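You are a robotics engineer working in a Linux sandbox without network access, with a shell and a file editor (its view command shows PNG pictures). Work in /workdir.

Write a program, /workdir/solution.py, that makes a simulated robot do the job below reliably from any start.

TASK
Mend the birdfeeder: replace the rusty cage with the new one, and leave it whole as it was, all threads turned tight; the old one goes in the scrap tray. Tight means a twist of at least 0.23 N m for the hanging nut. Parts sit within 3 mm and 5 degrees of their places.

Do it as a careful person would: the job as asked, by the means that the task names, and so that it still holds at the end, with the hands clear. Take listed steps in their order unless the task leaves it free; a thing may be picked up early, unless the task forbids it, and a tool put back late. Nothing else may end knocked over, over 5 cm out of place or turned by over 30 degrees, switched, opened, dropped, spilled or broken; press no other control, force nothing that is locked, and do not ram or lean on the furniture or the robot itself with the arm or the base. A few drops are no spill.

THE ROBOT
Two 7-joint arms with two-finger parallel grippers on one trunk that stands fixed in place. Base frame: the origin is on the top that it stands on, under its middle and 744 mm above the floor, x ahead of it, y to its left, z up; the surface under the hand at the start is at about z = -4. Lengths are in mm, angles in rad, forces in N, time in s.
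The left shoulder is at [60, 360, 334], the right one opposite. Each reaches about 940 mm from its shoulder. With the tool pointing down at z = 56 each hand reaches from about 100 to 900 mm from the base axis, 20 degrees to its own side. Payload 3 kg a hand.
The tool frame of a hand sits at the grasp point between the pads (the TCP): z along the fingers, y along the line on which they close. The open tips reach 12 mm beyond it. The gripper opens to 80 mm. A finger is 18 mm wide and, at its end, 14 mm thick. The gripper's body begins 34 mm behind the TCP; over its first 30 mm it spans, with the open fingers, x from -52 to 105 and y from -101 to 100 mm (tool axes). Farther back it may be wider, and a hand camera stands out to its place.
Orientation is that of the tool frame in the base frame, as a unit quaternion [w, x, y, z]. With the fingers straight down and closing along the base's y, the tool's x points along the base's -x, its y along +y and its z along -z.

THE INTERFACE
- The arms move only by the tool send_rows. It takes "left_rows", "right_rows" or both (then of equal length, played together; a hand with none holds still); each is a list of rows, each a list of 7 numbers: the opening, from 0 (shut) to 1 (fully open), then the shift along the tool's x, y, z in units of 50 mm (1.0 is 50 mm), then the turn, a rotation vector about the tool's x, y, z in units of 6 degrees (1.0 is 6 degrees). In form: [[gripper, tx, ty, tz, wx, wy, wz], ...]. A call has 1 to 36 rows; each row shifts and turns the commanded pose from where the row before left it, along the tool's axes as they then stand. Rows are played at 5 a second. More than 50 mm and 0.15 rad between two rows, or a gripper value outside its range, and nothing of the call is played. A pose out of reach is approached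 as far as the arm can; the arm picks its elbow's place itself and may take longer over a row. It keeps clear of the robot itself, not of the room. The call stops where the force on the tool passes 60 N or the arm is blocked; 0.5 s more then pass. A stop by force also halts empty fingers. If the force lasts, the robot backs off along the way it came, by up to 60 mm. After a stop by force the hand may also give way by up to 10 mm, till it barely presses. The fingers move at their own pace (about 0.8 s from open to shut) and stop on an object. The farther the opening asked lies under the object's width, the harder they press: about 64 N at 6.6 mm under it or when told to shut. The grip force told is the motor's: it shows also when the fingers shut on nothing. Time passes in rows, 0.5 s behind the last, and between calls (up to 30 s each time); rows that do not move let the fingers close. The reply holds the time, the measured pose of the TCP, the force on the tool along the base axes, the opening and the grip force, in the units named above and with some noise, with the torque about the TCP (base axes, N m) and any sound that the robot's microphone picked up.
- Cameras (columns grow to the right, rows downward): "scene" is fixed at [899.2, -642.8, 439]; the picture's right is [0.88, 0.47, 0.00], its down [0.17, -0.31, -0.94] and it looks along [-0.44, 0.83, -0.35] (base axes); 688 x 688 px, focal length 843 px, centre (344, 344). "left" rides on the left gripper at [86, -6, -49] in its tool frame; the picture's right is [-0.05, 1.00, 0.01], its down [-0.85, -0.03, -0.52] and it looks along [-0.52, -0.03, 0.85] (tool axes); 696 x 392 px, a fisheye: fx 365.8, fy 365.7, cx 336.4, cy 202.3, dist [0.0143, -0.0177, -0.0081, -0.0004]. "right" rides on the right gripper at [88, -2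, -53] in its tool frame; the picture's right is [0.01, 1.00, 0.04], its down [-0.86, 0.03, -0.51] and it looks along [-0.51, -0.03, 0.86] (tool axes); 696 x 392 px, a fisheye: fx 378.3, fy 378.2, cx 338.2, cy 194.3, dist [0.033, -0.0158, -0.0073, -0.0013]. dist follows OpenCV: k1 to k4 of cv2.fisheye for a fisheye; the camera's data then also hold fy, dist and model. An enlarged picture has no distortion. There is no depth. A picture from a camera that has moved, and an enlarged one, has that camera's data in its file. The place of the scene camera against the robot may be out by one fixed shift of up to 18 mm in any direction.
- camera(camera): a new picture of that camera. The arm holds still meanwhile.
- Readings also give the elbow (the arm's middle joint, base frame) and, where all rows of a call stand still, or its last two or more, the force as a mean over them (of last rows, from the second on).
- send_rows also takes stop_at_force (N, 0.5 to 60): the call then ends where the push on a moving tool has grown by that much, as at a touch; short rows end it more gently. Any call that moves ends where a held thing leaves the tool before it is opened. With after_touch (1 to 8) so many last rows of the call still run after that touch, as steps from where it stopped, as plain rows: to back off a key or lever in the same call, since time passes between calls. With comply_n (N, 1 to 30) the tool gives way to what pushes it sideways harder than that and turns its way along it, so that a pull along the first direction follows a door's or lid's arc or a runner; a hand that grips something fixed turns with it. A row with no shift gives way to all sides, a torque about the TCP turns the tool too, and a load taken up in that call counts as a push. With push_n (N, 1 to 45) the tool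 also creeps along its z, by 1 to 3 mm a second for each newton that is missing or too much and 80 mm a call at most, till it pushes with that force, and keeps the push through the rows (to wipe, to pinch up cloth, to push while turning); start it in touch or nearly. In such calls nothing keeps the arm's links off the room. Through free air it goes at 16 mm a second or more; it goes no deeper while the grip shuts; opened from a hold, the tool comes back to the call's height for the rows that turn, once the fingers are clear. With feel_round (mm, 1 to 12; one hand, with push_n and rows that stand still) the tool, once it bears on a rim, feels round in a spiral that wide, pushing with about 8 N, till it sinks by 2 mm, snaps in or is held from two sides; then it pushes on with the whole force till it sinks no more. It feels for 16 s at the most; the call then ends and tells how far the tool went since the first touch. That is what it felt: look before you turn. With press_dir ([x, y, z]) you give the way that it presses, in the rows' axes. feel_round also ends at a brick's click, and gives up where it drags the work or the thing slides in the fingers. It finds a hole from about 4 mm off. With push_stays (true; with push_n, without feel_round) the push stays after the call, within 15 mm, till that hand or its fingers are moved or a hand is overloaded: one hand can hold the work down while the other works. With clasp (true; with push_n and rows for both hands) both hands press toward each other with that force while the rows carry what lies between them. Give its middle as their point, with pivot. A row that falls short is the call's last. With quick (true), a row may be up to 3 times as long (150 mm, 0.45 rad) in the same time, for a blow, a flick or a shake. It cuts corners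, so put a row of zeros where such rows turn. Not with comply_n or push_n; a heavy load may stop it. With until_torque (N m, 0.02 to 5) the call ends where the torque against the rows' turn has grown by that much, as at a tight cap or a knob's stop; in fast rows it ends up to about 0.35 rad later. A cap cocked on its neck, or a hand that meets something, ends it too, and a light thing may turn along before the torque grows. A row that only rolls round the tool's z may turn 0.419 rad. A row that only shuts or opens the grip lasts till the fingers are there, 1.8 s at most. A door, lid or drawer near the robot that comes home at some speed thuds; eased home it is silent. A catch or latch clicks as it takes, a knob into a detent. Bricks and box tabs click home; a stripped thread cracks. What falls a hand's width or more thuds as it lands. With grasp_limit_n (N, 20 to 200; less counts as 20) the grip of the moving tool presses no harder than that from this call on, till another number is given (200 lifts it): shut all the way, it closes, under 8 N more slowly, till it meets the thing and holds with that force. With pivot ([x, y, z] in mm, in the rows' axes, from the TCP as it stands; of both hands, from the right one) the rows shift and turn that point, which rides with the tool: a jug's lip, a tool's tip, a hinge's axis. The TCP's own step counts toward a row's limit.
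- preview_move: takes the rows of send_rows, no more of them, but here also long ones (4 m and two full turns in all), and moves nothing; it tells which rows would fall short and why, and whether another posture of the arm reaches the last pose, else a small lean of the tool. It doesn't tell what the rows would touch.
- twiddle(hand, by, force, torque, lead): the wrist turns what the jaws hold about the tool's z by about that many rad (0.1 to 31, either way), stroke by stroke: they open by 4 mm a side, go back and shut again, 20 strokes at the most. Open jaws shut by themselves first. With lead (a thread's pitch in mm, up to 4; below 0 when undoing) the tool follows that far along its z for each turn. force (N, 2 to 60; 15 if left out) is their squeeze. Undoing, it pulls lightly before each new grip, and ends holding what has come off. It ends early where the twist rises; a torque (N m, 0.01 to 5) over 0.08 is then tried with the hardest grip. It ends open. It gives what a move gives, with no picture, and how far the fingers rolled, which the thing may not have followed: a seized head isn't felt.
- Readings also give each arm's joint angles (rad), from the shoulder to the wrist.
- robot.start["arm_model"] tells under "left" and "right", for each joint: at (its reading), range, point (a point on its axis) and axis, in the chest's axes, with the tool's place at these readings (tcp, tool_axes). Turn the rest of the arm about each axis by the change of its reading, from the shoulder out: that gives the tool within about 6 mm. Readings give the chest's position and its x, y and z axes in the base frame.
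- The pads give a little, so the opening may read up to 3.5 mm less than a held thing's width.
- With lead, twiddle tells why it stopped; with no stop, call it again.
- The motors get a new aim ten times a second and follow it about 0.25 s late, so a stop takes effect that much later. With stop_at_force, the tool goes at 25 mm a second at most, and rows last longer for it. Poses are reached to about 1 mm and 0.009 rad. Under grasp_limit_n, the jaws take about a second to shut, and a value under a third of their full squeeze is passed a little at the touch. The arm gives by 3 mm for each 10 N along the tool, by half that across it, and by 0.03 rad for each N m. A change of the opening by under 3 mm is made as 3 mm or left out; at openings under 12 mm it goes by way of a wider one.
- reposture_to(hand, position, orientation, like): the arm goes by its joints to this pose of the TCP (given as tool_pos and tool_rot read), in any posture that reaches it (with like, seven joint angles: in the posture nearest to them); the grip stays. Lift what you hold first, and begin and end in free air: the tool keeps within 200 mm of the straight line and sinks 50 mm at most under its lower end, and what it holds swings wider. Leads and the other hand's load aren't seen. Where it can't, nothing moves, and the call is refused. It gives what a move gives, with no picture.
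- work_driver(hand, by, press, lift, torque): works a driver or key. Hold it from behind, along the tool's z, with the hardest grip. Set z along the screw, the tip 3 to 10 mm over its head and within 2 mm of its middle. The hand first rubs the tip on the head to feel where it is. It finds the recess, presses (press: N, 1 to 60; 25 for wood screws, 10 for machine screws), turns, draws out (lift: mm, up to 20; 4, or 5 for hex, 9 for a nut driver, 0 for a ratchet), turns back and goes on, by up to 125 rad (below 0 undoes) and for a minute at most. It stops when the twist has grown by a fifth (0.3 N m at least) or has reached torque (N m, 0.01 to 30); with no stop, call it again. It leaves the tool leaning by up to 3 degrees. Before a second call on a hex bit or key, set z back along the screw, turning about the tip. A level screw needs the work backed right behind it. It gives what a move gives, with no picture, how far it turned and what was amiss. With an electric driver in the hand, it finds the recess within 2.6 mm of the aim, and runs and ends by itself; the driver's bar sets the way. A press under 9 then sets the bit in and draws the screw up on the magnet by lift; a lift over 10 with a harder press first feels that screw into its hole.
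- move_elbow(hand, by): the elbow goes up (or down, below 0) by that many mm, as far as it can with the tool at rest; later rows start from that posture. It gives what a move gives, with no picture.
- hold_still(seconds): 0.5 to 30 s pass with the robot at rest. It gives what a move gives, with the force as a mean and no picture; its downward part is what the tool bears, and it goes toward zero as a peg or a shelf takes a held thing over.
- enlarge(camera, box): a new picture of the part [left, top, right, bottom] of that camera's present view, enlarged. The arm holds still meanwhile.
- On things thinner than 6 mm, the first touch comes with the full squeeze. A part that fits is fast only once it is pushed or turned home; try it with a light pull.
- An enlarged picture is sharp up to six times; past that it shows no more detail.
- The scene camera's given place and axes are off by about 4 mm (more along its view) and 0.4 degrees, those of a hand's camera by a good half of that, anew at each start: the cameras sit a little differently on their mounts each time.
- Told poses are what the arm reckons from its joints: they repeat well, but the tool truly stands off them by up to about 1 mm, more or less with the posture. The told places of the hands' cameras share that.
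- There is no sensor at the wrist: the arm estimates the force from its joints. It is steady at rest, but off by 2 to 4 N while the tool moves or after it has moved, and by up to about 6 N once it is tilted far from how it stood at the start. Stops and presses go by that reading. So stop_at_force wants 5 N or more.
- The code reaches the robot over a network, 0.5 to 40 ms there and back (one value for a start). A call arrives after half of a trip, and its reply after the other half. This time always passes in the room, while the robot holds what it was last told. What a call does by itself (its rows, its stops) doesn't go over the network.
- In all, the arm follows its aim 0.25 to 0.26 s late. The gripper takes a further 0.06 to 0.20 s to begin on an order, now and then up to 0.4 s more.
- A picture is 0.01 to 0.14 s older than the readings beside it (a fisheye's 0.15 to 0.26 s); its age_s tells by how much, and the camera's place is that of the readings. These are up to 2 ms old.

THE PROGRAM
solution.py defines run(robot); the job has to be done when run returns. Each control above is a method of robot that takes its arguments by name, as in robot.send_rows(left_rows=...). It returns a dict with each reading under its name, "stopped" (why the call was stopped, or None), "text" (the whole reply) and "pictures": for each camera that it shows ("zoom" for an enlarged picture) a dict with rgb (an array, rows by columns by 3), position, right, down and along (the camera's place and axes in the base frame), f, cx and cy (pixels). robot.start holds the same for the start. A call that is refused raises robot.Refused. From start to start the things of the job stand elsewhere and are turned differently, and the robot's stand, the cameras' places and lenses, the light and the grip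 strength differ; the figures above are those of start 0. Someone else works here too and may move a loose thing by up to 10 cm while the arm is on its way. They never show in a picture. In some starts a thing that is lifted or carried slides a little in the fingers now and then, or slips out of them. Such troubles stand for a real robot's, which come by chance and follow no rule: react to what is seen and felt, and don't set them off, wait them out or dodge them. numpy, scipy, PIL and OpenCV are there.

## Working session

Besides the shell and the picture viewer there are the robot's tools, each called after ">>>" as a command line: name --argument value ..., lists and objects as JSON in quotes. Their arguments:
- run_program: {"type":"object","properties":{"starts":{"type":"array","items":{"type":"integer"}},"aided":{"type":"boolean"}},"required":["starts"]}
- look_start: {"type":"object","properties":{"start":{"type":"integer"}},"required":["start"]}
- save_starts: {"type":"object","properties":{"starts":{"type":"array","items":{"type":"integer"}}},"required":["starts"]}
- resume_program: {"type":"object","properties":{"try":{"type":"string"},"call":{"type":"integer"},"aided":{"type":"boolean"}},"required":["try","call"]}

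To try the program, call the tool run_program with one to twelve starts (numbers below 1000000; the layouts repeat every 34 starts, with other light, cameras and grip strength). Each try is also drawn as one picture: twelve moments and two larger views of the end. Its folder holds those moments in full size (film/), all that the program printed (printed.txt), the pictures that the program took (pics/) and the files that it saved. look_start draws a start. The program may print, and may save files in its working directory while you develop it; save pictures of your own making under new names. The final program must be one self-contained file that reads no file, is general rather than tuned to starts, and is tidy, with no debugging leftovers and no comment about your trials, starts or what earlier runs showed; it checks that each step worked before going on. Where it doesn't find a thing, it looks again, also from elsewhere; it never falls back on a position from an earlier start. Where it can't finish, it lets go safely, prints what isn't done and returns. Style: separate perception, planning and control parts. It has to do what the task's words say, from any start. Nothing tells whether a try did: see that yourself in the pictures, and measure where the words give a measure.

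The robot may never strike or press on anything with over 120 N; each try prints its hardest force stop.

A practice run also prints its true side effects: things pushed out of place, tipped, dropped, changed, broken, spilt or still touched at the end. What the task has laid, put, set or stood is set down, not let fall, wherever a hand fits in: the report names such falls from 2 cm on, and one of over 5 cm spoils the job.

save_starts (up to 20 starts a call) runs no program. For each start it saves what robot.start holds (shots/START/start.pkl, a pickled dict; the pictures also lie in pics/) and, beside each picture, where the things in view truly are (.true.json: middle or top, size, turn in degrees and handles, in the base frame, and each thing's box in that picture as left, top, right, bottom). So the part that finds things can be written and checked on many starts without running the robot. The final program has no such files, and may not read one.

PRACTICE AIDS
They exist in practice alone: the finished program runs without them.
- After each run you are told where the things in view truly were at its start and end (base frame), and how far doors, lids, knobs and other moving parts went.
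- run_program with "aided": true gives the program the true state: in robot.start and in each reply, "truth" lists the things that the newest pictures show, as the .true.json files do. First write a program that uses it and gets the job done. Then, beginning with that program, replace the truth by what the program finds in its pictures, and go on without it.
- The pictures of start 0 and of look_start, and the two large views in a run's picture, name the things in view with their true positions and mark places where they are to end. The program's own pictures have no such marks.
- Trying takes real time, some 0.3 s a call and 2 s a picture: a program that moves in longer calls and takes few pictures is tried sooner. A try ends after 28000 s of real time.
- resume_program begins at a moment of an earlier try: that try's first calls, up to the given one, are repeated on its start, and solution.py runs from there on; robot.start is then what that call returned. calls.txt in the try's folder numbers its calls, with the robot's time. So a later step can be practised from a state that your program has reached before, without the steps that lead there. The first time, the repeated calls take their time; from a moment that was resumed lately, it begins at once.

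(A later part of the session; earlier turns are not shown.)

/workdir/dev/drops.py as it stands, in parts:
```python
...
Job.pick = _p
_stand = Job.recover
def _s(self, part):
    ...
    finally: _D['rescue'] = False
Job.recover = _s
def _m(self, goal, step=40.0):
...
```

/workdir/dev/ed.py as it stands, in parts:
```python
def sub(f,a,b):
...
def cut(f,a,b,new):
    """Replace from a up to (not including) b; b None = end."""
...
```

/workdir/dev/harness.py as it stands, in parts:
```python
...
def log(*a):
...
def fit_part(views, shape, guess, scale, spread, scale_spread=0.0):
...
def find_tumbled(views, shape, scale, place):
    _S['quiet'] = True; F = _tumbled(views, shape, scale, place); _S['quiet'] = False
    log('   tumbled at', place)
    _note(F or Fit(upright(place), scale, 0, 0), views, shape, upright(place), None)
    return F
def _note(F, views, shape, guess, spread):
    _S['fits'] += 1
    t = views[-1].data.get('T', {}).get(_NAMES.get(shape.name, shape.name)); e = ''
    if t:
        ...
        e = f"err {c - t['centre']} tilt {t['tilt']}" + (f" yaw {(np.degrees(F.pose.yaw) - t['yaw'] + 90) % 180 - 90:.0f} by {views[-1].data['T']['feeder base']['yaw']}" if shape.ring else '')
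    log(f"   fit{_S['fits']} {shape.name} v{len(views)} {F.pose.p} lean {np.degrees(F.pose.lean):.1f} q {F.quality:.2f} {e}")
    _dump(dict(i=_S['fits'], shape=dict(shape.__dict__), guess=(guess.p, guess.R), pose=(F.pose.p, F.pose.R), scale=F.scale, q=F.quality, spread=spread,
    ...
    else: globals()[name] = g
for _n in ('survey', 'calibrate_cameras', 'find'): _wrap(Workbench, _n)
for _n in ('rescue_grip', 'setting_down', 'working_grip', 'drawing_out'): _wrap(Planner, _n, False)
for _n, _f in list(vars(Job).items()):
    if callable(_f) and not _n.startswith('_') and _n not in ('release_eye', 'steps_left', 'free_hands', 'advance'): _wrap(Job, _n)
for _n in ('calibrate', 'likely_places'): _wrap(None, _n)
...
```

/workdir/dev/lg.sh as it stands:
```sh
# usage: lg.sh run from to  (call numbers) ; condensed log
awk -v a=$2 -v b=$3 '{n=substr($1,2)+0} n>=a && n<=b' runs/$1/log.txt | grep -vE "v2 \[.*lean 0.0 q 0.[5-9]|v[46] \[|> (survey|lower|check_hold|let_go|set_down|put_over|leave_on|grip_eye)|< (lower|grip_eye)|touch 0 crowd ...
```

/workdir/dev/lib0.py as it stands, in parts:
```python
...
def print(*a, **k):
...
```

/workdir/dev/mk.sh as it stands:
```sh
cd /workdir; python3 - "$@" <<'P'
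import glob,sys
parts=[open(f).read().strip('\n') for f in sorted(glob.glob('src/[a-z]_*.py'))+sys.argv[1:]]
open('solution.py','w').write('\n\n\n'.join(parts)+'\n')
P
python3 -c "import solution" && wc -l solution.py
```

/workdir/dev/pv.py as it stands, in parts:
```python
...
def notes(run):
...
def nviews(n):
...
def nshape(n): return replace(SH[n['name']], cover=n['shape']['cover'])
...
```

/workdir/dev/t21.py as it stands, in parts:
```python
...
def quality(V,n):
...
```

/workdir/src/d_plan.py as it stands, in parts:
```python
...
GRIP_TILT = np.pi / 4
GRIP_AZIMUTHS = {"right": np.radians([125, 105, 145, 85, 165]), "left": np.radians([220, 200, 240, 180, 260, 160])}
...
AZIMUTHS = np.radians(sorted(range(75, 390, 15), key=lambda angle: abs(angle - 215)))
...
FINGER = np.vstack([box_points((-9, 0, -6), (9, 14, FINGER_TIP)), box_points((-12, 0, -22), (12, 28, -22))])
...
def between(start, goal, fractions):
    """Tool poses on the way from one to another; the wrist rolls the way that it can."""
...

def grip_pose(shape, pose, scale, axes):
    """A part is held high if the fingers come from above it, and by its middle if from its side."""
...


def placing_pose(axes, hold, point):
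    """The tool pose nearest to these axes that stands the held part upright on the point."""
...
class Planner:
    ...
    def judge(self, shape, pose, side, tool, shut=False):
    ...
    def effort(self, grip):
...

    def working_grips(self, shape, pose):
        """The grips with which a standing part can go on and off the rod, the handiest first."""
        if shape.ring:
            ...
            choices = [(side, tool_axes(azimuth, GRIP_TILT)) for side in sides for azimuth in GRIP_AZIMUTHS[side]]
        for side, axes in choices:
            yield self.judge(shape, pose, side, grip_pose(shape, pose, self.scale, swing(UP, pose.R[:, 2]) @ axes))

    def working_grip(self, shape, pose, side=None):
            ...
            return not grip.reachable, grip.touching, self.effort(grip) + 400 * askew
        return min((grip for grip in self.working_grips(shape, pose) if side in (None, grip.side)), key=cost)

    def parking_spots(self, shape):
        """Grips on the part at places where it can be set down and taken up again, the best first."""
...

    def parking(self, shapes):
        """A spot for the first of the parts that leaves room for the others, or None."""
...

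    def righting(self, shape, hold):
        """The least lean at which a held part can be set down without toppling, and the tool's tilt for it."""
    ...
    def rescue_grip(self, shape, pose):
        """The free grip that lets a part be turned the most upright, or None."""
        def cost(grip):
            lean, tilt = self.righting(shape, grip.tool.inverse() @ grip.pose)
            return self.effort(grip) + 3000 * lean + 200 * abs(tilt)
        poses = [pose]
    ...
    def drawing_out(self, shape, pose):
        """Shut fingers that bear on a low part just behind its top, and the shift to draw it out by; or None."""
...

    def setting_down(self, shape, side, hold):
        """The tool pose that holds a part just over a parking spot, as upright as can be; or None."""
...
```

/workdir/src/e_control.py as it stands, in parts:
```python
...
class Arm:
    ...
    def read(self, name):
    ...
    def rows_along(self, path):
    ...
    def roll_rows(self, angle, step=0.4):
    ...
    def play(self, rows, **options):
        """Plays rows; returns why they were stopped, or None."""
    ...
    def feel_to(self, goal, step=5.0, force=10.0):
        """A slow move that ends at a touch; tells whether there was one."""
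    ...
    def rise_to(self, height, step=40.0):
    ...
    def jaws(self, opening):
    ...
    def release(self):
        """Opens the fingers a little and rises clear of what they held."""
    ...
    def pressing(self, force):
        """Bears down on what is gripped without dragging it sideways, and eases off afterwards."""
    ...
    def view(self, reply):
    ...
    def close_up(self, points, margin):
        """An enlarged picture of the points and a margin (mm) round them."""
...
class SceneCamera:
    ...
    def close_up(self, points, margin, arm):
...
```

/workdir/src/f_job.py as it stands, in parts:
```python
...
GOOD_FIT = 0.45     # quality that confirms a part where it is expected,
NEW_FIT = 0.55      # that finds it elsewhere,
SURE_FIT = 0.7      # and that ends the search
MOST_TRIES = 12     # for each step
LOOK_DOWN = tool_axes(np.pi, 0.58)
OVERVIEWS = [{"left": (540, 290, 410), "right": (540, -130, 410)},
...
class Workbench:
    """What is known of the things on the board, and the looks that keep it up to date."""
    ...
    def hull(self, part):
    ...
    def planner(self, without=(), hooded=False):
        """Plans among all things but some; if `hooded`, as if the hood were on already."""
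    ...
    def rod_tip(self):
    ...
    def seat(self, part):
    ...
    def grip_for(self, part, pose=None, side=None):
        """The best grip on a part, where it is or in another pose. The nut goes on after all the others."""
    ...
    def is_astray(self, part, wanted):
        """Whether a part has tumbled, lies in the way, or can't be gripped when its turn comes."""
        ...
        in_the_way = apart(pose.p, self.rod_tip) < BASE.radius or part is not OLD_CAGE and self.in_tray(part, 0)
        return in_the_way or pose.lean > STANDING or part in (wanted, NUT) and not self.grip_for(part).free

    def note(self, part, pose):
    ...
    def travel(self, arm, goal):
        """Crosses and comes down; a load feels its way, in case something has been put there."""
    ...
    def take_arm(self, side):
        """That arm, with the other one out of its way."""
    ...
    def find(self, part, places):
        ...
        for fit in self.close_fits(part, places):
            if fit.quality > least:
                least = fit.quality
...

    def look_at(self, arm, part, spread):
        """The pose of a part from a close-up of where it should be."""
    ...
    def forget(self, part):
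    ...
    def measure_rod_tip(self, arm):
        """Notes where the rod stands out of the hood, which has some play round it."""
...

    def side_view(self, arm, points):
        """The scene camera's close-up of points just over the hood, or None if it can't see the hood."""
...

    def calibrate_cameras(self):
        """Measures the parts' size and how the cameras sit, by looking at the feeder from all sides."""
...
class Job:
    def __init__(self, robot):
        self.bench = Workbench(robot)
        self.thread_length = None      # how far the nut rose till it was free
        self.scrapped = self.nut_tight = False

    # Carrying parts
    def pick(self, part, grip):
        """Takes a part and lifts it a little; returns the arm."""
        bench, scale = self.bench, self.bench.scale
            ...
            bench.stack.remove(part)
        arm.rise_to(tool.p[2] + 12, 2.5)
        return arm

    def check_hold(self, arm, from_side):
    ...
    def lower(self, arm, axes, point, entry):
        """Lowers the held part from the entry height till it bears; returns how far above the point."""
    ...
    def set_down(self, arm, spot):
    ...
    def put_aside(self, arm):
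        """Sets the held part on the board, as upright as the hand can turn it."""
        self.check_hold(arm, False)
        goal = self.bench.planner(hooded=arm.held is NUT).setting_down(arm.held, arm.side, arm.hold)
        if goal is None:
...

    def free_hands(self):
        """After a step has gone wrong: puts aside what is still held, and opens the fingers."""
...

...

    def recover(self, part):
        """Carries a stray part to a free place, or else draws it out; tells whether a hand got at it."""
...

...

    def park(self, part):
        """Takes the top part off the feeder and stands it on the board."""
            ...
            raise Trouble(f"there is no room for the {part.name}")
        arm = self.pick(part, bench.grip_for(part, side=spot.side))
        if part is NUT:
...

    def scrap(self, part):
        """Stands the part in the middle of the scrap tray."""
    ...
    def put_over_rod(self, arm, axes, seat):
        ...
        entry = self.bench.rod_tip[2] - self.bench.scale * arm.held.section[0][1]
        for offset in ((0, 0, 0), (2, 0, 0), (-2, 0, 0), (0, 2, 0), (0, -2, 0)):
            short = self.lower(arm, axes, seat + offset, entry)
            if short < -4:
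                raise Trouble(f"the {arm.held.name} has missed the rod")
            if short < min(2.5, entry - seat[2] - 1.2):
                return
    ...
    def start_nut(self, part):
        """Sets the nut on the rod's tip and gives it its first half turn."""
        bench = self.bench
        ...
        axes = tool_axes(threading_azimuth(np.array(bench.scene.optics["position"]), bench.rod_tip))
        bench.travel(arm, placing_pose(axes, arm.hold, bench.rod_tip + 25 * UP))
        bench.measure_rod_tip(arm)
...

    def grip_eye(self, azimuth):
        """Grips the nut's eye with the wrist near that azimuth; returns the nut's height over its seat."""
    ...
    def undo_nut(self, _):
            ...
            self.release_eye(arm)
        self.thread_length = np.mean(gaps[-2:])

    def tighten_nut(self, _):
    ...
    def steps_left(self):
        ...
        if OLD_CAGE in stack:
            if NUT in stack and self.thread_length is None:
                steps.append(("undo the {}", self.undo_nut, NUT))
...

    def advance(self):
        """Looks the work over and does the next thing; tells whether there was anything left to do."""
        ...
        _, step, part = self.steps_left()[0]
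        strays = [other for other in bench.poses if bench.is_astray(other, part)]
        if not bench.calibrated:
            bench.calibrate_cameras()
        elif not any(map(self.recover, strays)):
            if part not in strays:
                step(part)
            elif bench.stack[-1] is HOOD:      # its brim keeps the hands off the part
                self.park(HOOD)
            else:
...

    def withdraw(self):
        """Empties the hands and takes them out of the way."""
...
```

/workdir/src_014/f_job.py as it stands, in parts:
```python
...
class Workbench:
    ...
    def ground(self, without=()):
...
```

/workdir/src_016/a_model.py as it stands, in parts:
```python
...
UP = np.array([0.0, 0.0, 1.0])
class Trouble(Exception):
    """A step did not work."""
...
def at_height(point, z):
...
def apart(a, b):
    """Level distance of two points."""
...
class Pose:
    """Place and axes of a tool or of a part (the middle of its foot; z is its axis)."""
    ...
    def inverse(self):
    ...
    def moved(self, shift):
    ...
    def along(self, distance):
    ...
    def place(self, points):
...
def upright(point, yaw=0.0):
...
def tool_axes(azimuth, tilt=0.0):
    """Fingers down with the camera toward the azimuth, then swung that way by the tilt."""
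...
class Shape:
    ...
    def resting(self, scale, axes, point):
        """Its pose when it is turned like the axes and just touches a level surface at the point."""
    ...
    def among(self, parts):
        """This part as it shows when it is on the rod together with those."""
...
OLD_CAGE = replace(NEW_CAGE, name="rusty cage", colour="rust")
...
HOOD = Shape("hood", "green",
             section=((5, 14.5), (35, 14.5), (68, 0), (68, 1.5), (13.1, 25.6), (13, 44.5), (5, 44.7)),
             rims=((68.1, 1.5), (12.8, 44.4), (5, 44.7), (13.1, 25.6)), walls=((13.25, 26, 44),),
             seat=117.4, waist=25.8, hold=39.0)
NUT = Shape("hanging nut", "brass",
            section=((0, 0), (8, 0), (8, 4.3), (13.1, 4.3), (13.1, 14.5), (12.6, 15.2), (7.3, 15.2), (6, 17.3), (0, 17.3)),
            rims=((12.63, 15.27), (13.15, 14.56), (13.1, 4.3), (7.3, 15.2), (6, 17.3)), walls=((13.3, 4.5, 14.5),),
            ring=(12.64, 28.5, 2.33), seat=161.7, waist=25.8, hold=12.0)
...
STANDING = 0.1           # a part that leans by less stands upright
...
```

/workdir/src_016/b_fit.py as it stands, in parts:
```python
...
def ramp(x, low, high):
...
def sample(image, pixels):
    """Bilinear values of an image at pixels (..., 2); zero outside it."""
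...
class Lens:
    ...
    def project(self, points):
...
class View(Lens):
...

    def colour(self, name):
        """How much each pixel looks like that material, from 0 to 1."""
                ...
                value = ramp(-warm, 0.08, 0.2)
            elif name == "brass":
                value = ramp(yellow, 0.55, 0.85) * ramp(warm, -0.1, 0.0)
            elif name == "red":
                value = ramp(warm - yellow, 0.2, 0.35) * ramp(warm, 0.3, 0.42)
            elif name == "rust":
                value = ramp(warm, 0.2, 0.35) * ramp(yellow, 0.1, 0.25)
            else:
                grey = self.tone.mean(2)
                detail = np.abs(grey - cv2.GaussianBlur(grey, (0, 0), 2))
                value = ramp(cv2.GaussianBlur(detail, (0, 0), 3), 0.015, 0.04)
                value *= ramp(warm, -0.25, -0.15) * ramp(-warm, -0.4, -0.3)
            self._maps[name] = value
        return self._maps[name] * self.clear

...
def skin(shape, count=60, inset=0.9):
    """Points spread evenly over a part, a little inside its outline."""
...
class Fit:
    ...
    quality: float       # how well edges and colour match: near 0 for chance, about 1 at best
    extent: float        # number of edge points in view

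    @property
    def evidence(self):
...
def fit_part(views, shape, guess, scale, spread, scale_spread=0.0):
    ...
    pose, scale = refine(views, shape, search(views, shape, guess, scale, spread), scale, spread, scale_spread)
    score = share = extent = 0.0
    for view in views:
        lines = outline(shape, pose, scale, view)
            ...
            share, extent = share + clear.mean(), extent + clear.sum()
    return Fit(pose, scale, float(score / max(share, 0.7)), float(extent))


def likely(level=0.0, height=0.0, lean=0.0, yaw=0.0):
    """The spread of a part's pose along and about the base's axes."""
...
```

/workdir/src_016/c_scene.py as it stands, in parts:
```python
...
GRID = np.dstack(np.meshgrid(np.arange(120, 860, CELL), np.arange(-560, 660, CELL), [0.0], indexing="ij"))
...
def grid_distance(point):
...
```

View /workdir/dev/a.png

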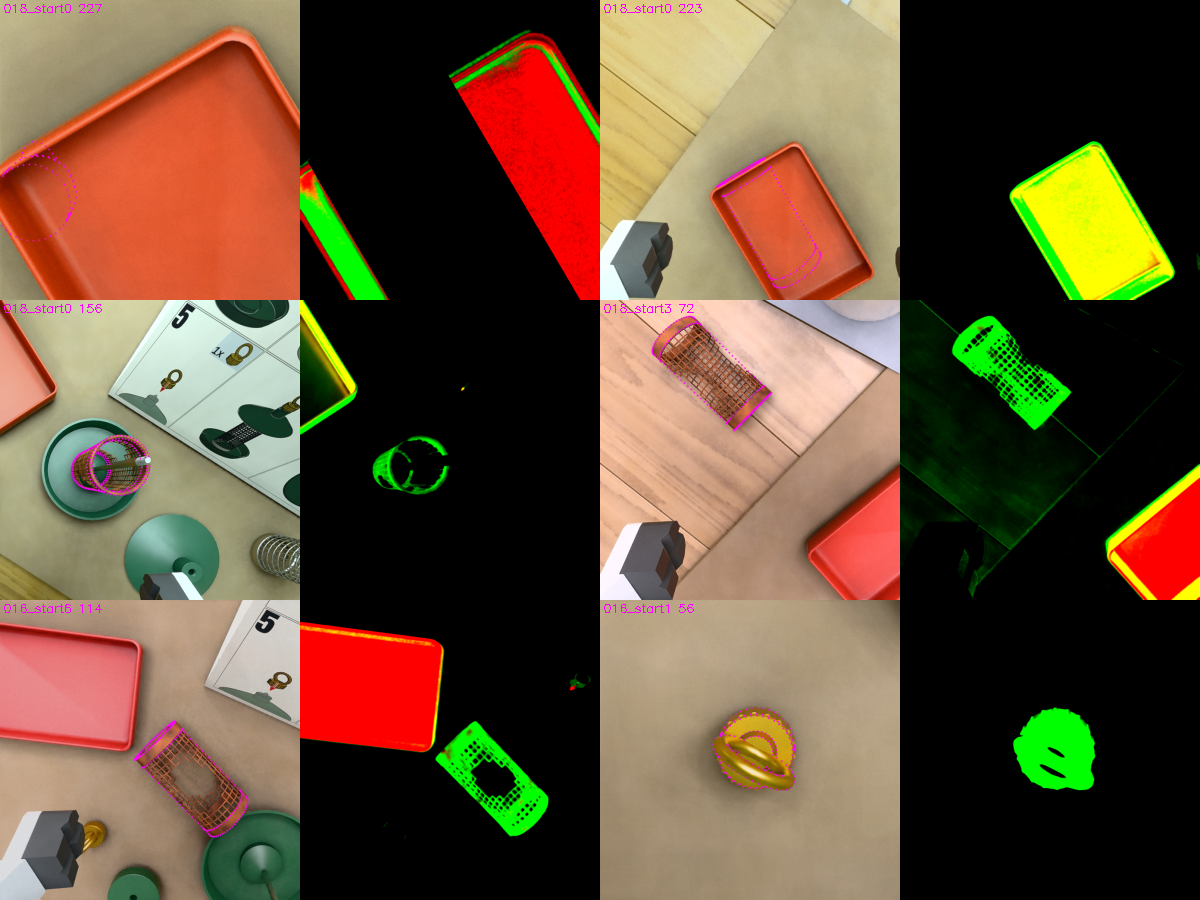

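```bash
cd /workdir && python3 - <<'P'
exec(open('dev/ed.py').read())
cut('b','''            elif name == "brass":''','''            self._maps[name] = value
''','''            elif name == "brass":
                value = ramp(yellow, 0.55, 0.85) * ramp(warm, -0.1, 0.0) * ramp(yellow - warm, 0.05, 0.25)
            elif name == "red":
                value = ramp(warm - yellow, 0.2, 0.35) * ramp(warm, 0.3, 0.42)
            elif name == "rust":
                value = self.mesh() * ramp(warm, 0.2, 0.35) * ramp(yellow, 0.1, 0.25)
            else:
                value = self.mesh() * ramp(warm, -0.25, -0.15) * ramp(-warm, -0.4, -0.3)
''')
sub('b','''    def colour(self, name):''','''    def mesh(self):
        """How much fine detail there is round each pixel, from 0 to 1."""
        grey = self.tone.mean(2)
        detail = np.abs(grey - cv2.GaussianBlur(grey, (0, 0), 2))
        return ramp(cv2.GaussianBlur(detail, (0, 0), 3), 0.015, 0.04)

    def colour(self, name):''')
P
python3 dev/t21.py rusty; python3 dev/t21.py nut
cat > dev/t23.py <<'P'
exec(open('dev/t21.py').read().split("if __name__")[0])
R={}
for d in sorted(glob.glob('runs/01[468]_start*')):
    c=Counter()
    for n in notes(d[5:]).values():
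        t=n['views'][-1]['data']['T'].get(n['name'])
        if n['name'] in sys.argv[1:] and t and np.abs(n['pose'].along(n['scale']*nshape(n).height/2)-t['centre']).max()<6:
            k=(n['name'],len(n['views']),'dist' in n['views'][0]['data'],n['views'][0]['hand'][2]<n['scale']*nshape(n).waist+3,n['pose'].p[2]>100,len(n['shape']['cover'])>0); c[k]+=1
            if c[k]<=2: R.setdefault(k,[]).append((quality(nviews(n),n),n['q']))
for k,v in sorted(R.items()): print(k[0],*map(int,k[1:]),len(v),*[f'{a:.2f}({b:.2f})' for a,b in sorted(v)[:6]],'median',np.median(v,0))
P
python3 dev/t23.py "rusty cage" "hanging nut"
```

```text
('rusty cage', 'ghost') 42 0.47/0.18(18s0:170) 0.45/0.24(18s0:289) 0.45/0.10(18s0:264) 0.44/0.25(18s0:304) 0.43/0.10(18s0:223) 0.43/0.15(18s0:390) 0.43/0.12(18s0:171) 0.42/0.18(18s1:308) 0.42/0.11(18s0:206)
('rusty cage', 'true') 20 0.55/0.46(15s2:85) 0.57/0.52(16s6:77) 0.57/0.47(16s3:96) 0.57/0.30(18s0:343) 0.57/0.49(16s6:129) 0.58/0.47(16s6:104) 0.59/0.54(16s6:76) 0.60/0.57(18s3:72) 0.60/0.53(16s6:114)
('hanging nut', 'ghost') 20 0.55/0.00(18s0:227) 0.51/0.01(18s0:197) 0.50/0.07(18s0:254) 0.49/0.00(18s0:366) 0.48/0.14(18s0:293) 0.48/0.00(18s0:331) 0.46/0.12(18s0:41) 0.46/0.00(18s0:212) 0.45/0.00(18s0:351)
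('hanging nut', 'true') 18 0.81/0.69(16s1:56) 0.83/0.70(16s1:44) 0.84/0.74(16s0:50) 0.84/0.70(18s1:54) 0.84/0.74(16s18:41) 0.87/0.81(16s8:131) 0.88/0.75(16s6:44) 0.91/0.66(16s6:97) 0.92/0.91(18s4:47)
hanging nut 1 0 0 0 0 56 0.82(0.82) 0.88(0.88) 0.98(0.98) 0.99(0.99) 1.01(1.01) 1.01(1.01) median [1.07 1.07]
hanging nut 1 0 0 1 0 72 0.00(0.00) 0.00(0.00) 0.33(0.33) 0.39(0.39) 0.42(0.42) 0.47(0.47) median [1.03 1.03]
hanging nut 1 0 0 1 1 71 0.84(0.84) 0.85(0.85) 0.86(0.86) 0.87(0.87) 0.87(0.87) 0.89(0.89) median [1.03 1.03]
hanging nut 1 0 1 0 0 58 0.84(0.84) 0.84(0.84) 0.88(0.88) 0.93(0.93) 0.93(0.93) 0.93(0.93) median [0.99 0.99]
hanging nut 1 0 1 1 0 2 0.93(0.93) 0.93(0.93) median [0.93 0.93]
hanging nut 2 0 0 0 0 16 0.81(0.81) 0.83(0.83) 0.84(0.84) 0.84(0.84) 0.84(0.84) 0.87(0.87) median [0.91 0.91]
hanging nut 2 0 1 1 0 40 0.67(0.67) 0.69(0.69) 0.75(0.75) 0.75(0.75) 0.77(0.77) 0.77(0.77) median [0.84 0.84]
hanging nut 2 1 0 0 0 60 0.28(0.28) 0.30(0.30) 0.34(0.34) 0.34(0.34) 0.44(0.44) 0.44(0.44) median [0.66 0.66]
hanging nut 4 1 0 0 0 11 0.37(0.37) 0.38(0.38) 0.46(0.46) 0.47(0.47) 0.51(0.51) 0.52(0.52) median [0.52 0.52]
hanging nut 6 1 0 0 0 4 0.35(0.35) 0.38(0.38) 0.72(0.72) 0.72(0.72) median [0.55 0.55]
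rusty cage 1 0 0 0 0 32 0.53(0.59) 0.56(0.62) 0.61(0.68) 0.63(0.70) 0.73(0.75) 0.74(0.78) median [0.92 0.98]
rusty cage 1 0 0 0 1 62 0.66(0.67) 0.66(0.69) 0.68(0.72) 0.68(0.70) 0.69(0.71) 0.69(0.71) median [0.74 0.78]
rusty cage 1 0 1 0 0 56 0.57(0.64) 0.58(0.66) 0.62(0.68) 0.64(0.71) 0.65(0.83) 0.65(0.68) median [0.74 0.8 ]
rusty cage 2 0 0 0 0 11 0.57(0.64) 0.57(0.62) 0.59(0.60) 0.59(0.60) 0.59(0.68) 0.60(0.64) median [0.6  0.67]
rusty cage 2 0 0 0 1 3 0.61(0.61) 0.61(0.61) 0.69(0.70) median [0.61 0.61]
rusty cage 2 1 0 0 0 52 0.56(0.56) 0.57(0.57) 0.57(0.57) 0.57(0.57) 0.57(0.57) 0.59(0.59) median [0.67 0.67]
rusty cage 2 1 1 0 0 14 0.59(0.59) 0.59(0.59) 0.66(0.66) 0.68(0.68) 0.68(0.68) 0.68(0.68) median [0.69 0.69]
rusty cage 4 1 0 0 0 3 0.63(0.63) 0.63(0.63) 0.72(0.72) median [0.63 0.63]
rusty cage 4 1 1 0 0 4 0.58(0.58) 0.66(0.66) 0.68(0.68) 0.69(0.69) median [0.67 0.67]
rusty cage 6 1 0 0 0 2 0.62(0.62) 0.62(0.62) median [0.62 0.62]
rusty cage 6 1 1 0 0 2 0.67(0.67) 0.67(0.67) median [0.67 0.67]
```

```bash
cd /workdir && python3 - <<'P'
exec(open('dev/ed.py').read())
# --- tint gate
sub('b','''    extent: float        # number of edge points in view
''','''    extent: float        # number of edge points in view
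    tint: float          # share of its surface that has the right colour
''')
sub('b','''    score = share = extent = 0.0
''','''    score = share = extent = tinted = surface = 0.0
''')
sub('b','''    return Fit(pose, scale, float(score / max(share, 0.7)), float(extent))
''','''            inside = view.project(pose.place(scale * skin(shape)))
            surface += sample(view.clear, inside).sum()
            tinted += sample(view.colour(shape.colour), inside).sum() if shape.colour else 0
    return Fit(pose, scale, score / max(share, 0.7), extent, tinted / max(surface, 10))
''')
sub('f','''NEW_FIT = 0.55      # that finds it elsewhere,''','''NEW_FIT = 0.5       # that finds it elsewhere,''')
sub('f','''MOST_TRIES''' + ''' = 12 ''','''LEAST_TINT = {"green": 0.52, "brass": 0.4, "steel": 0.4, "rust": 0.2}
MOST_TRIES = 12 ''')
sub('f','if fit.quality > least:','if fit.quality > least and fit.tint > LEAST_TINT[part.colour]:')
# --- places
cut('d','    def parking_spots(self, shape):','    def parking(self','''    def free_places(self, shape):
        """Points of the board where the part has room, the best first."""
        room = self.ground.room(self.scale * shape.radius)
        cost = (grid_distance(self.feeder) - 6 * np.minimum(room, 30)
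                + 2 * np.maximum(self.feeder[0] - 120 - GRID[..., 0], 0))
        cost[room < 0] = np.inf
        while np.isfinite(cost.min()):
            point = GRID[np.unravel_index(cost.argmin(), cost.shape)] + self.ground.floor * UP
            cost[grid_distance(point) < 12] = np.inf
            yield point

    def parking_spots(self, shape):
        """Grips on the part at places where it can be set down and taken up again, the best first."""
        found = []
        for point in self.free_places(shape):
            if all(apart(point, other) > 40 for other in found):
                side = "right" if point[1] < self.feeder[1] else working_sides(shape)[-1]
                grips = (grip for yaw in ((0.6, 2.2) if shape.ring else (0,))
                         for grip in self.working_grips(shape, upright(point, yaw), [side]))
                if spot := next((grip for grip in grips if grip.easy), None):
                    found.append(point)
                    yield spot

''')
cut('d','    def working_grips(self, shape, pose):','        for side, axes in choices:','''    def working_grips(self, shape, pose, sides):
        """The grips with which a standing part can go on and off the rod, the handiest first."""
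        if shape.ring:
            choices = [(side, tool_axes(azimuth)) for side in sides for azimuth in AZIMUTHS
                       if abs(np.sin(azimuth - pose.yaw)) < 0.7]
        else:
            choices = [(side, tool_axes(azimuth, GRIP_TILT)) for side in sides for azimuth in GRIP_AZIMUTHS[side]]
''')
sub('d','min((grip for grip in self.working_grips(shape, pose) if side in (None, grip.side)), key=cost)','min(self.working_grips(shape, pose, [side] if side else working_sides(shape)), key=cost)')
sub('d','''def grip_pose(''','''def working_sides(shape):
    """The right hand turns the nut and reaches the scrap tray; either hand may carry the other parts."""
    return ["right"] if shape in (NUT, OLD_CAGE) else ["right", "left"]


def grip_pose(''')
cut('d','    def setting_down(',None,'''    def placings(self, shape, side, hold, points):
        """Grips that hold a part just over these points, as upright as can be."""
        tilt = self.righting(shape, hold)[1]
        for point in points:
            for azimuth in AZIMUTHS:
                pose = shape.resting(self.scale, tool_axes(azimuth, tilt) @ hold.R, point)
                tool = pose.moved(6 * UP) @ hold.inverse()
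                tool = tool.moved(UP * max(point[2] + 4 - tool.place(FINGER)[:, 2].min(), 0))
                yield self.judge(shape, pose, side, tool)

    def setting_down(self, shape, side, hold):
        """The tool pose for a held part over a parking spot, or else over any free place; or None."""
        spots = (spot.pose.p for spot in self.parking_spots(shape))
        good = (grip.tool for grip in self.placings(shape, side, hold, spots) if grip.easy)
        fair = (grip.tool for grip in self.placings(shape, side, hold, self.free_places(shape)) if grip.free)
        return next(good, None) or next(fair, None)
''')
sub('d','return self.effort(grip) + 3000 * lean + 200 * abs(tilt)','return self.effort(grip) + 3000 * lean + 200 * abs(tilt) + 500 * (grip.side not in working_sides(shape))')
# --- job
sub('f','''        return in_the_way or pose.lean > STANDING or part in (wanted, NUT) and not self.grip_for(part).free
''','''        due = part is wanted or part is NUT and wanted not in (OLD_CAGE, *self.stack)
        return in_the_way or pose.lean > STANDING or due and not self.grip_for(part).free
''')
sub('f','''        self.thread_length = None      # how far the nut rose till it was free
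        self.scrapped = self.nut_tight = False
''','''        self.thread_length = 0.0      # how far the nut rose till it was free
        self.nut_undone = self.scrapped = self.nut_tight = False
''')
sub('f','''        """Takes a part and lifts it a little; returns the arm."""''','''        """Takes a part and lifts it a little; returns the arm."""''')
sub('f','''        arm.rise_to(tool.p[2] + 12, 2.5)
        return arm
''','''        if self.is_threaded(arm):
            raise Trouble("the hanging nut is on its thread")
        return arm

    def is_threaded(self, arm):
        """Lifts the held part a little. If it is the nut and the feeder comes along, leaves both as they were."""
        bench = self.bench
        arm.rise_to(arm.tool.p[2] + 12, 2.5)
        if arm.held is not NUT or HOOD not in bench.stack or apart(arm.tool.p, bench.rod_tip) > 15:
            return False
        lift = bench.look_at(arm, HOOD, likely(2, 8, 0.02)).p[2] - bench.seat(HOOD)[2]
        if lift < 3:
            return False
        arm.feel_to(arm.tool.moved(-(lift + 2) * UP), 1.0, 6)
        bench.poses[NUT] = upright(bench.seat(NUT) + self.thread_length * UP, (arm.tool @ arm.hold).yaw)
        bench.stack.append(NUT)
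        self.nut_undone = False
        arm.release()
        return True
''')
cut('f','''        goal = self.bench.planner(hooded=arm.held is NUT).setting_down''','    def free_hands','''        if self.is_threaded(arm):
            return
        if goal := self.bench.planner(hooded=arm.held is NUT).setting_down(arm.held, arm.side, arm.hold):
            self.bench.travel(arm, goal.moved(30 * UP))
        arm.feel_to(Pose(at_height(arm.tool.p, self.bench.floor), arm.tool.R), 1.5, 6)
        arm.release()

''')
cut('f','    def recover(self, part):','    def park(self','''    def retrieve(self, part):
        """Carries a stray part to a free place, if a hand gets round it; tells whether one did."""
        grip = self.bench.planner([part]).rescue_grip(part, self.bench.poses[part])
        if grip:
            self.put_aside(self.pick(part, grip))
        return bool(grip)

    def draw_out(self, part):
        """Drags a hemmed-in part into the open, if shut fingers get onto it; tells whether they did."""
        stroke = self.bench.planner([part]).drawing_out(part, self.bench.poses[part])
        if stroke:
            side, tool, shift = stroke
            arm = self.bench.take_arm(side)
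            arm.jaws(0.0)
            self.bench.travel(arm, tool.moved(12 * UP))
            self.bench.forget(part)
            arm.feel_to(tool.moved(-8 * UP), 1.0, 5)
            bearing = arm.tool.moved(-2.5 * UP)
            arm.play(arm.rows_along([arm.tool, *between(bearing, bearing.moved(shift), np.linspace(0, 1, 20))]),
                     stop_at_force=30)
            arm.release()
        return bool(stroke)

''')
cut('f','''        arm = self.pick(part, bench.grip_for(part, side=spot.side))''','    def scrap(self','''        self.set_down(self.pick(part, bench.grip_for(part, side=spot.side)), spot)

''')
sub('f','''        for offset in ((0, 0, 0), (2, 0, 0), (-2, 0, 0), (0, 2, 0), (0, -2, 0)):
''','''        for offset in OFFSETS:
''')
sub('f','''            if short < min(2.5, entry - seat[2] - 1.2):''','''            if short < 2.5:''')
sub('f','''LOOK_DOWN =''','''OFFSETS = ((0, 0, 0), (2, 0, 0), (-2, 0, 0), (0, 2, 0), (0, -2, 0))      # of the tries at the rod's tip
LOOK_DOWN =''')
cut('f','''        bench.travel(arm, placing_pose(axes, arm.hold, bench.rod_tip + 25 * UP))''','    def grip_eye','''        for offset in OFFSETS:
            bench.travel(arm, placing_pose(axes, arm.hold, bench.rod_tip + 25 * UP))
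            bench.measure_rod_tip(arm)
            if abs(self.lower(arm, axes, bench.seat(NUT) + self.thread_length * UP + offset, bench.rod_tip[2])) < 3:
                with arm.pressing(8):
                    arm.play(arm.roll_rows(np.pi, 0.3), push_n=8)
            if self.is_threaded(arm):
                return
        raise Trouble("the hanging nut does not take the thread")

''')
sub('f','''"""Sets the nut on the rod's tip and gives it its first half turn."""''','''"""Sets the nut on the rod's tip, gives it its first half turn and tries it with a pull."""''')
sub('f','''        self.thread_length = np.mean(gaps[-2:])
''','''        self.thread_length, self.nut_undone = np.mean(gaps[-2:]), True
''')
sub('f','if NUT in stack and self.thread_length is None:','if NUT in stack and not self.nut_undone:')
cut('f','''        strays = [other for other in bench.poses''','    def withdraw','''        if not bench.calibrated:
            bench.calibrate_cameras()
        elif not self.tidy_up(part):
            step(part)
        return True

''')
sub('f','''    def advance(self):''','''    def tidy_up(self, wanted):
        """Does one thing about parts that have gone astray; tells whether it did.

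        One that no hand gets round may wait till the feeder is apart, which leaves more room.
        """
        bench = self.bench
        strays = [part for part in bench.poses if bench.is_astray(part, wanted)]
        if any(map(self.retrieve, strays)) or OLD_CAGE not in bench.stack and any(map(self.draw_out, strays)):
            return True
        if wanted not in strays:
            return False
        if bench.stack[-1] is not HOOD:
            bench.forget(wanted)
            raise Trouble(f"no hand gets at the {wanted.name}")
        self.park(HOOD)      # its brim keeps the hands off the part
        return True

    def advance(self):''')
sub('dev/drops.py','_stand = Job.recover','_stand = Job.retrieve'); sub('dev/drops.py','Job.recover = _s','Job.retrieve = _s')
sub('dev/harness.py',"'free_hands', 'advance')","'free_hands', 'advance', 'tidy_up')")
P
sed -i 's/|recover|/|retrieve|/; s/leave_on|/leave_on|is_threaded|/' dev/lg.sh; sh dev/mk.sh;  timeout 550 python3 dev/t11.py 013_start{0,3,4,5,6,8} 014_start{1,2,9,10,11,12,13,14,15,16,17} | sed 's#/0/0##g' | grep -E '/|STRAY|!|^1[25]? '; grep -n "def put_aside" -A12 src/f_job.py; grep -n "def put_over_rod" -A32 src/f_job.py
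```

```text
1801 solution.py
1 r180 [556 -76]r270 r125 [ 596 -180]r125 r125 [612 -52]r165 | r125 r125 | l220 l220  r165 r125  r125 r125  r270 r180  1s
12 r180 [448  60]r225 r125 [548 -24]r125 l220 [612 404]l180 | r125 r125 | l220 l220  l180 l220  r125 r125  r225 r180  1s
15 r180 [ 600 -128]r285 l220 [616 164]l160 l220 [500 128]l200 | r125 r125 | l220 l220  l200 l220  l220 l220  r285 r180  0s
417:    def put_aside(self, arm):
418-        """Sets the held part on the board, as upright as the hand can turn it."""
419-        self.check_hold(arm, False)
420-        if self.is_threaded(arm):
421-            return
422-        if goal := self.bench.planner(hooded=arm.held is NUT).setting_down(arm.held, arm.side, arm.hold):
423-            self.bench.travel(arm, goal.moved(30 * UP))
424-        arm.feel_to(Pose(at_height(arm.tool.p, self.bench.floor), arm.tool.R), 1.5, 6)
425-        arm.release()
426-
427-    def free_hands(self):
428-        """After a step has gone wrong: puts aside what is still held, and opens the fingers."""
429-        for arm in self.bench.arms.values():
474:    def put_over_rod(self, arm, axes, seat):
475-        """Lowers the held part over the rod to its seat; if it catches, tries a little to each side."""
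476-        entry = self.bench.rod_tip[2] - self.bench.scale * arm.held.section[0][1]
477-        for offset in OFFSETS:
478-            short = self.lower(arm, axes, seat + offset, entry)
479-            if short < -4:
480-                raise Trouble(f"the {arm.held.name} has missed the rod")
481-            if short < 2.5:
482-                return
483-        raise Trouble(f"the {arm.held.name} does not go down to its seat")
484-
485-    def leave_on_rod(self, arm, seat):
486-        part, pose = arm.held, self.let_go(arm)
487-        if abs(pose.p[2] - seat[2]) > 3 or pose.lean > 0.09:
488-            raise Trouble(f"the {part.name} does not sit right")
489-        self.bench.stack.append(part)
490-
491-    def fit_on(self, part):
492-        """Puts the next part on the rod."""
493-        bench = self.bench
494-        grip = bench.grip_for(part)
495-        axes = bench.grip_for(part, upright(bench.seat(part)), grip.side).tool.R
496-        if not bench.on_rod(part, grip.pose):
497-            bench.sight(bench.take_arm(grip.side), BASE, axes)
498-        arm = self.pick(part, grip)
499-        self.put_over_rod(arm, axes, bench.seat(part))
500-        self.leave_on_rod(arm, bench.seat(part))
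501-
502-    def start_nut(self, part):
503-        """Sets the nut on the rod's tip, gives it its first half turn and tries it with a pull."""
504-        bench = self.bench
505-        arm = self.pick(part, bench.grip_for(part))
506-        axes = tool_axes(threading_azimuth(np.array(bench.scene.optics["position"]), bench.rod_tip))
```

```bash
cd /workdir && python3 - <<'P'
exec(open('dev/ed.py').read())
sub('f','''        lift = bench.look_at(arm, HOOD, likely(2, 8, 0.02)).p[2] - bench.seat(HOOD)[2]
''','''        nut, rest = arm.tool @ arm.hold, bench.seat(NUT) + self.thread_length * UP
        lift = bench.hood_lift(arm, nut.p[2] - rest[2])
''')
sub('f','upright(bench.seat(NUT) + self.thread_length * UP, (arm.tool @ arm.hold).yaw)','upright(rest, nut.yaw)')
sub('f','''    def side_view(self''','''    def hood_lift(self, arm, most):
        """How far the hood is seen to have come up from its seat, if by that much at most."""
        view, halfway = arm.close_up(self.hull(HOOD), 12), self.poses[HOOD].moved(most / 2 * UP)
        fit = fit_part([view], HOOD.among(self.stack), halfway, self.scale, likely(2, 0.6 * most, 0.02))
        return fit.pose.p[2] - self.seat(HOOD)[2] if fit.quality > GOOD_FIT else 0.0

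    def side_view(self''')
sub('dev/harness.py','''for _n in ('survey',''','''_ov = Workbench.overview
def _o(self, places):
    r = _ov(self, places); log('   joints', *[a.read('joint angles') for a in self.arms.values()]); return r
Workbench.overview = _o
for _n in ('hood_lift', 'survey',''')
sub('dev/harness.py','q {F.quality:.2f} {e}','q {F.quality:.2f} {e} tint {F.tint:.2f}')
sub('dev/harness.py','Fit(upright(place), scale, 0, 0)','Fit(upright(place), scale, 0, 0, 0)')
P
sed -i 's/|v\[46\] /|joints|oak block|hood_lift|v[46] /' dev/lg.sh
python3 dev/drops.py 0:n1x.6,c1x.5,w1x.5 1:n1x.7,o1x.2,c2x.6 3:c1x.25,o1x.9,n2u.9 4:n1x.15,w1x.85,c2d.5 9:n1x.5,c2x.85,h2x.8 && sh dev/mk.sh dev/harness.py dev/inject.py
```

```text
1928 solution.py
```

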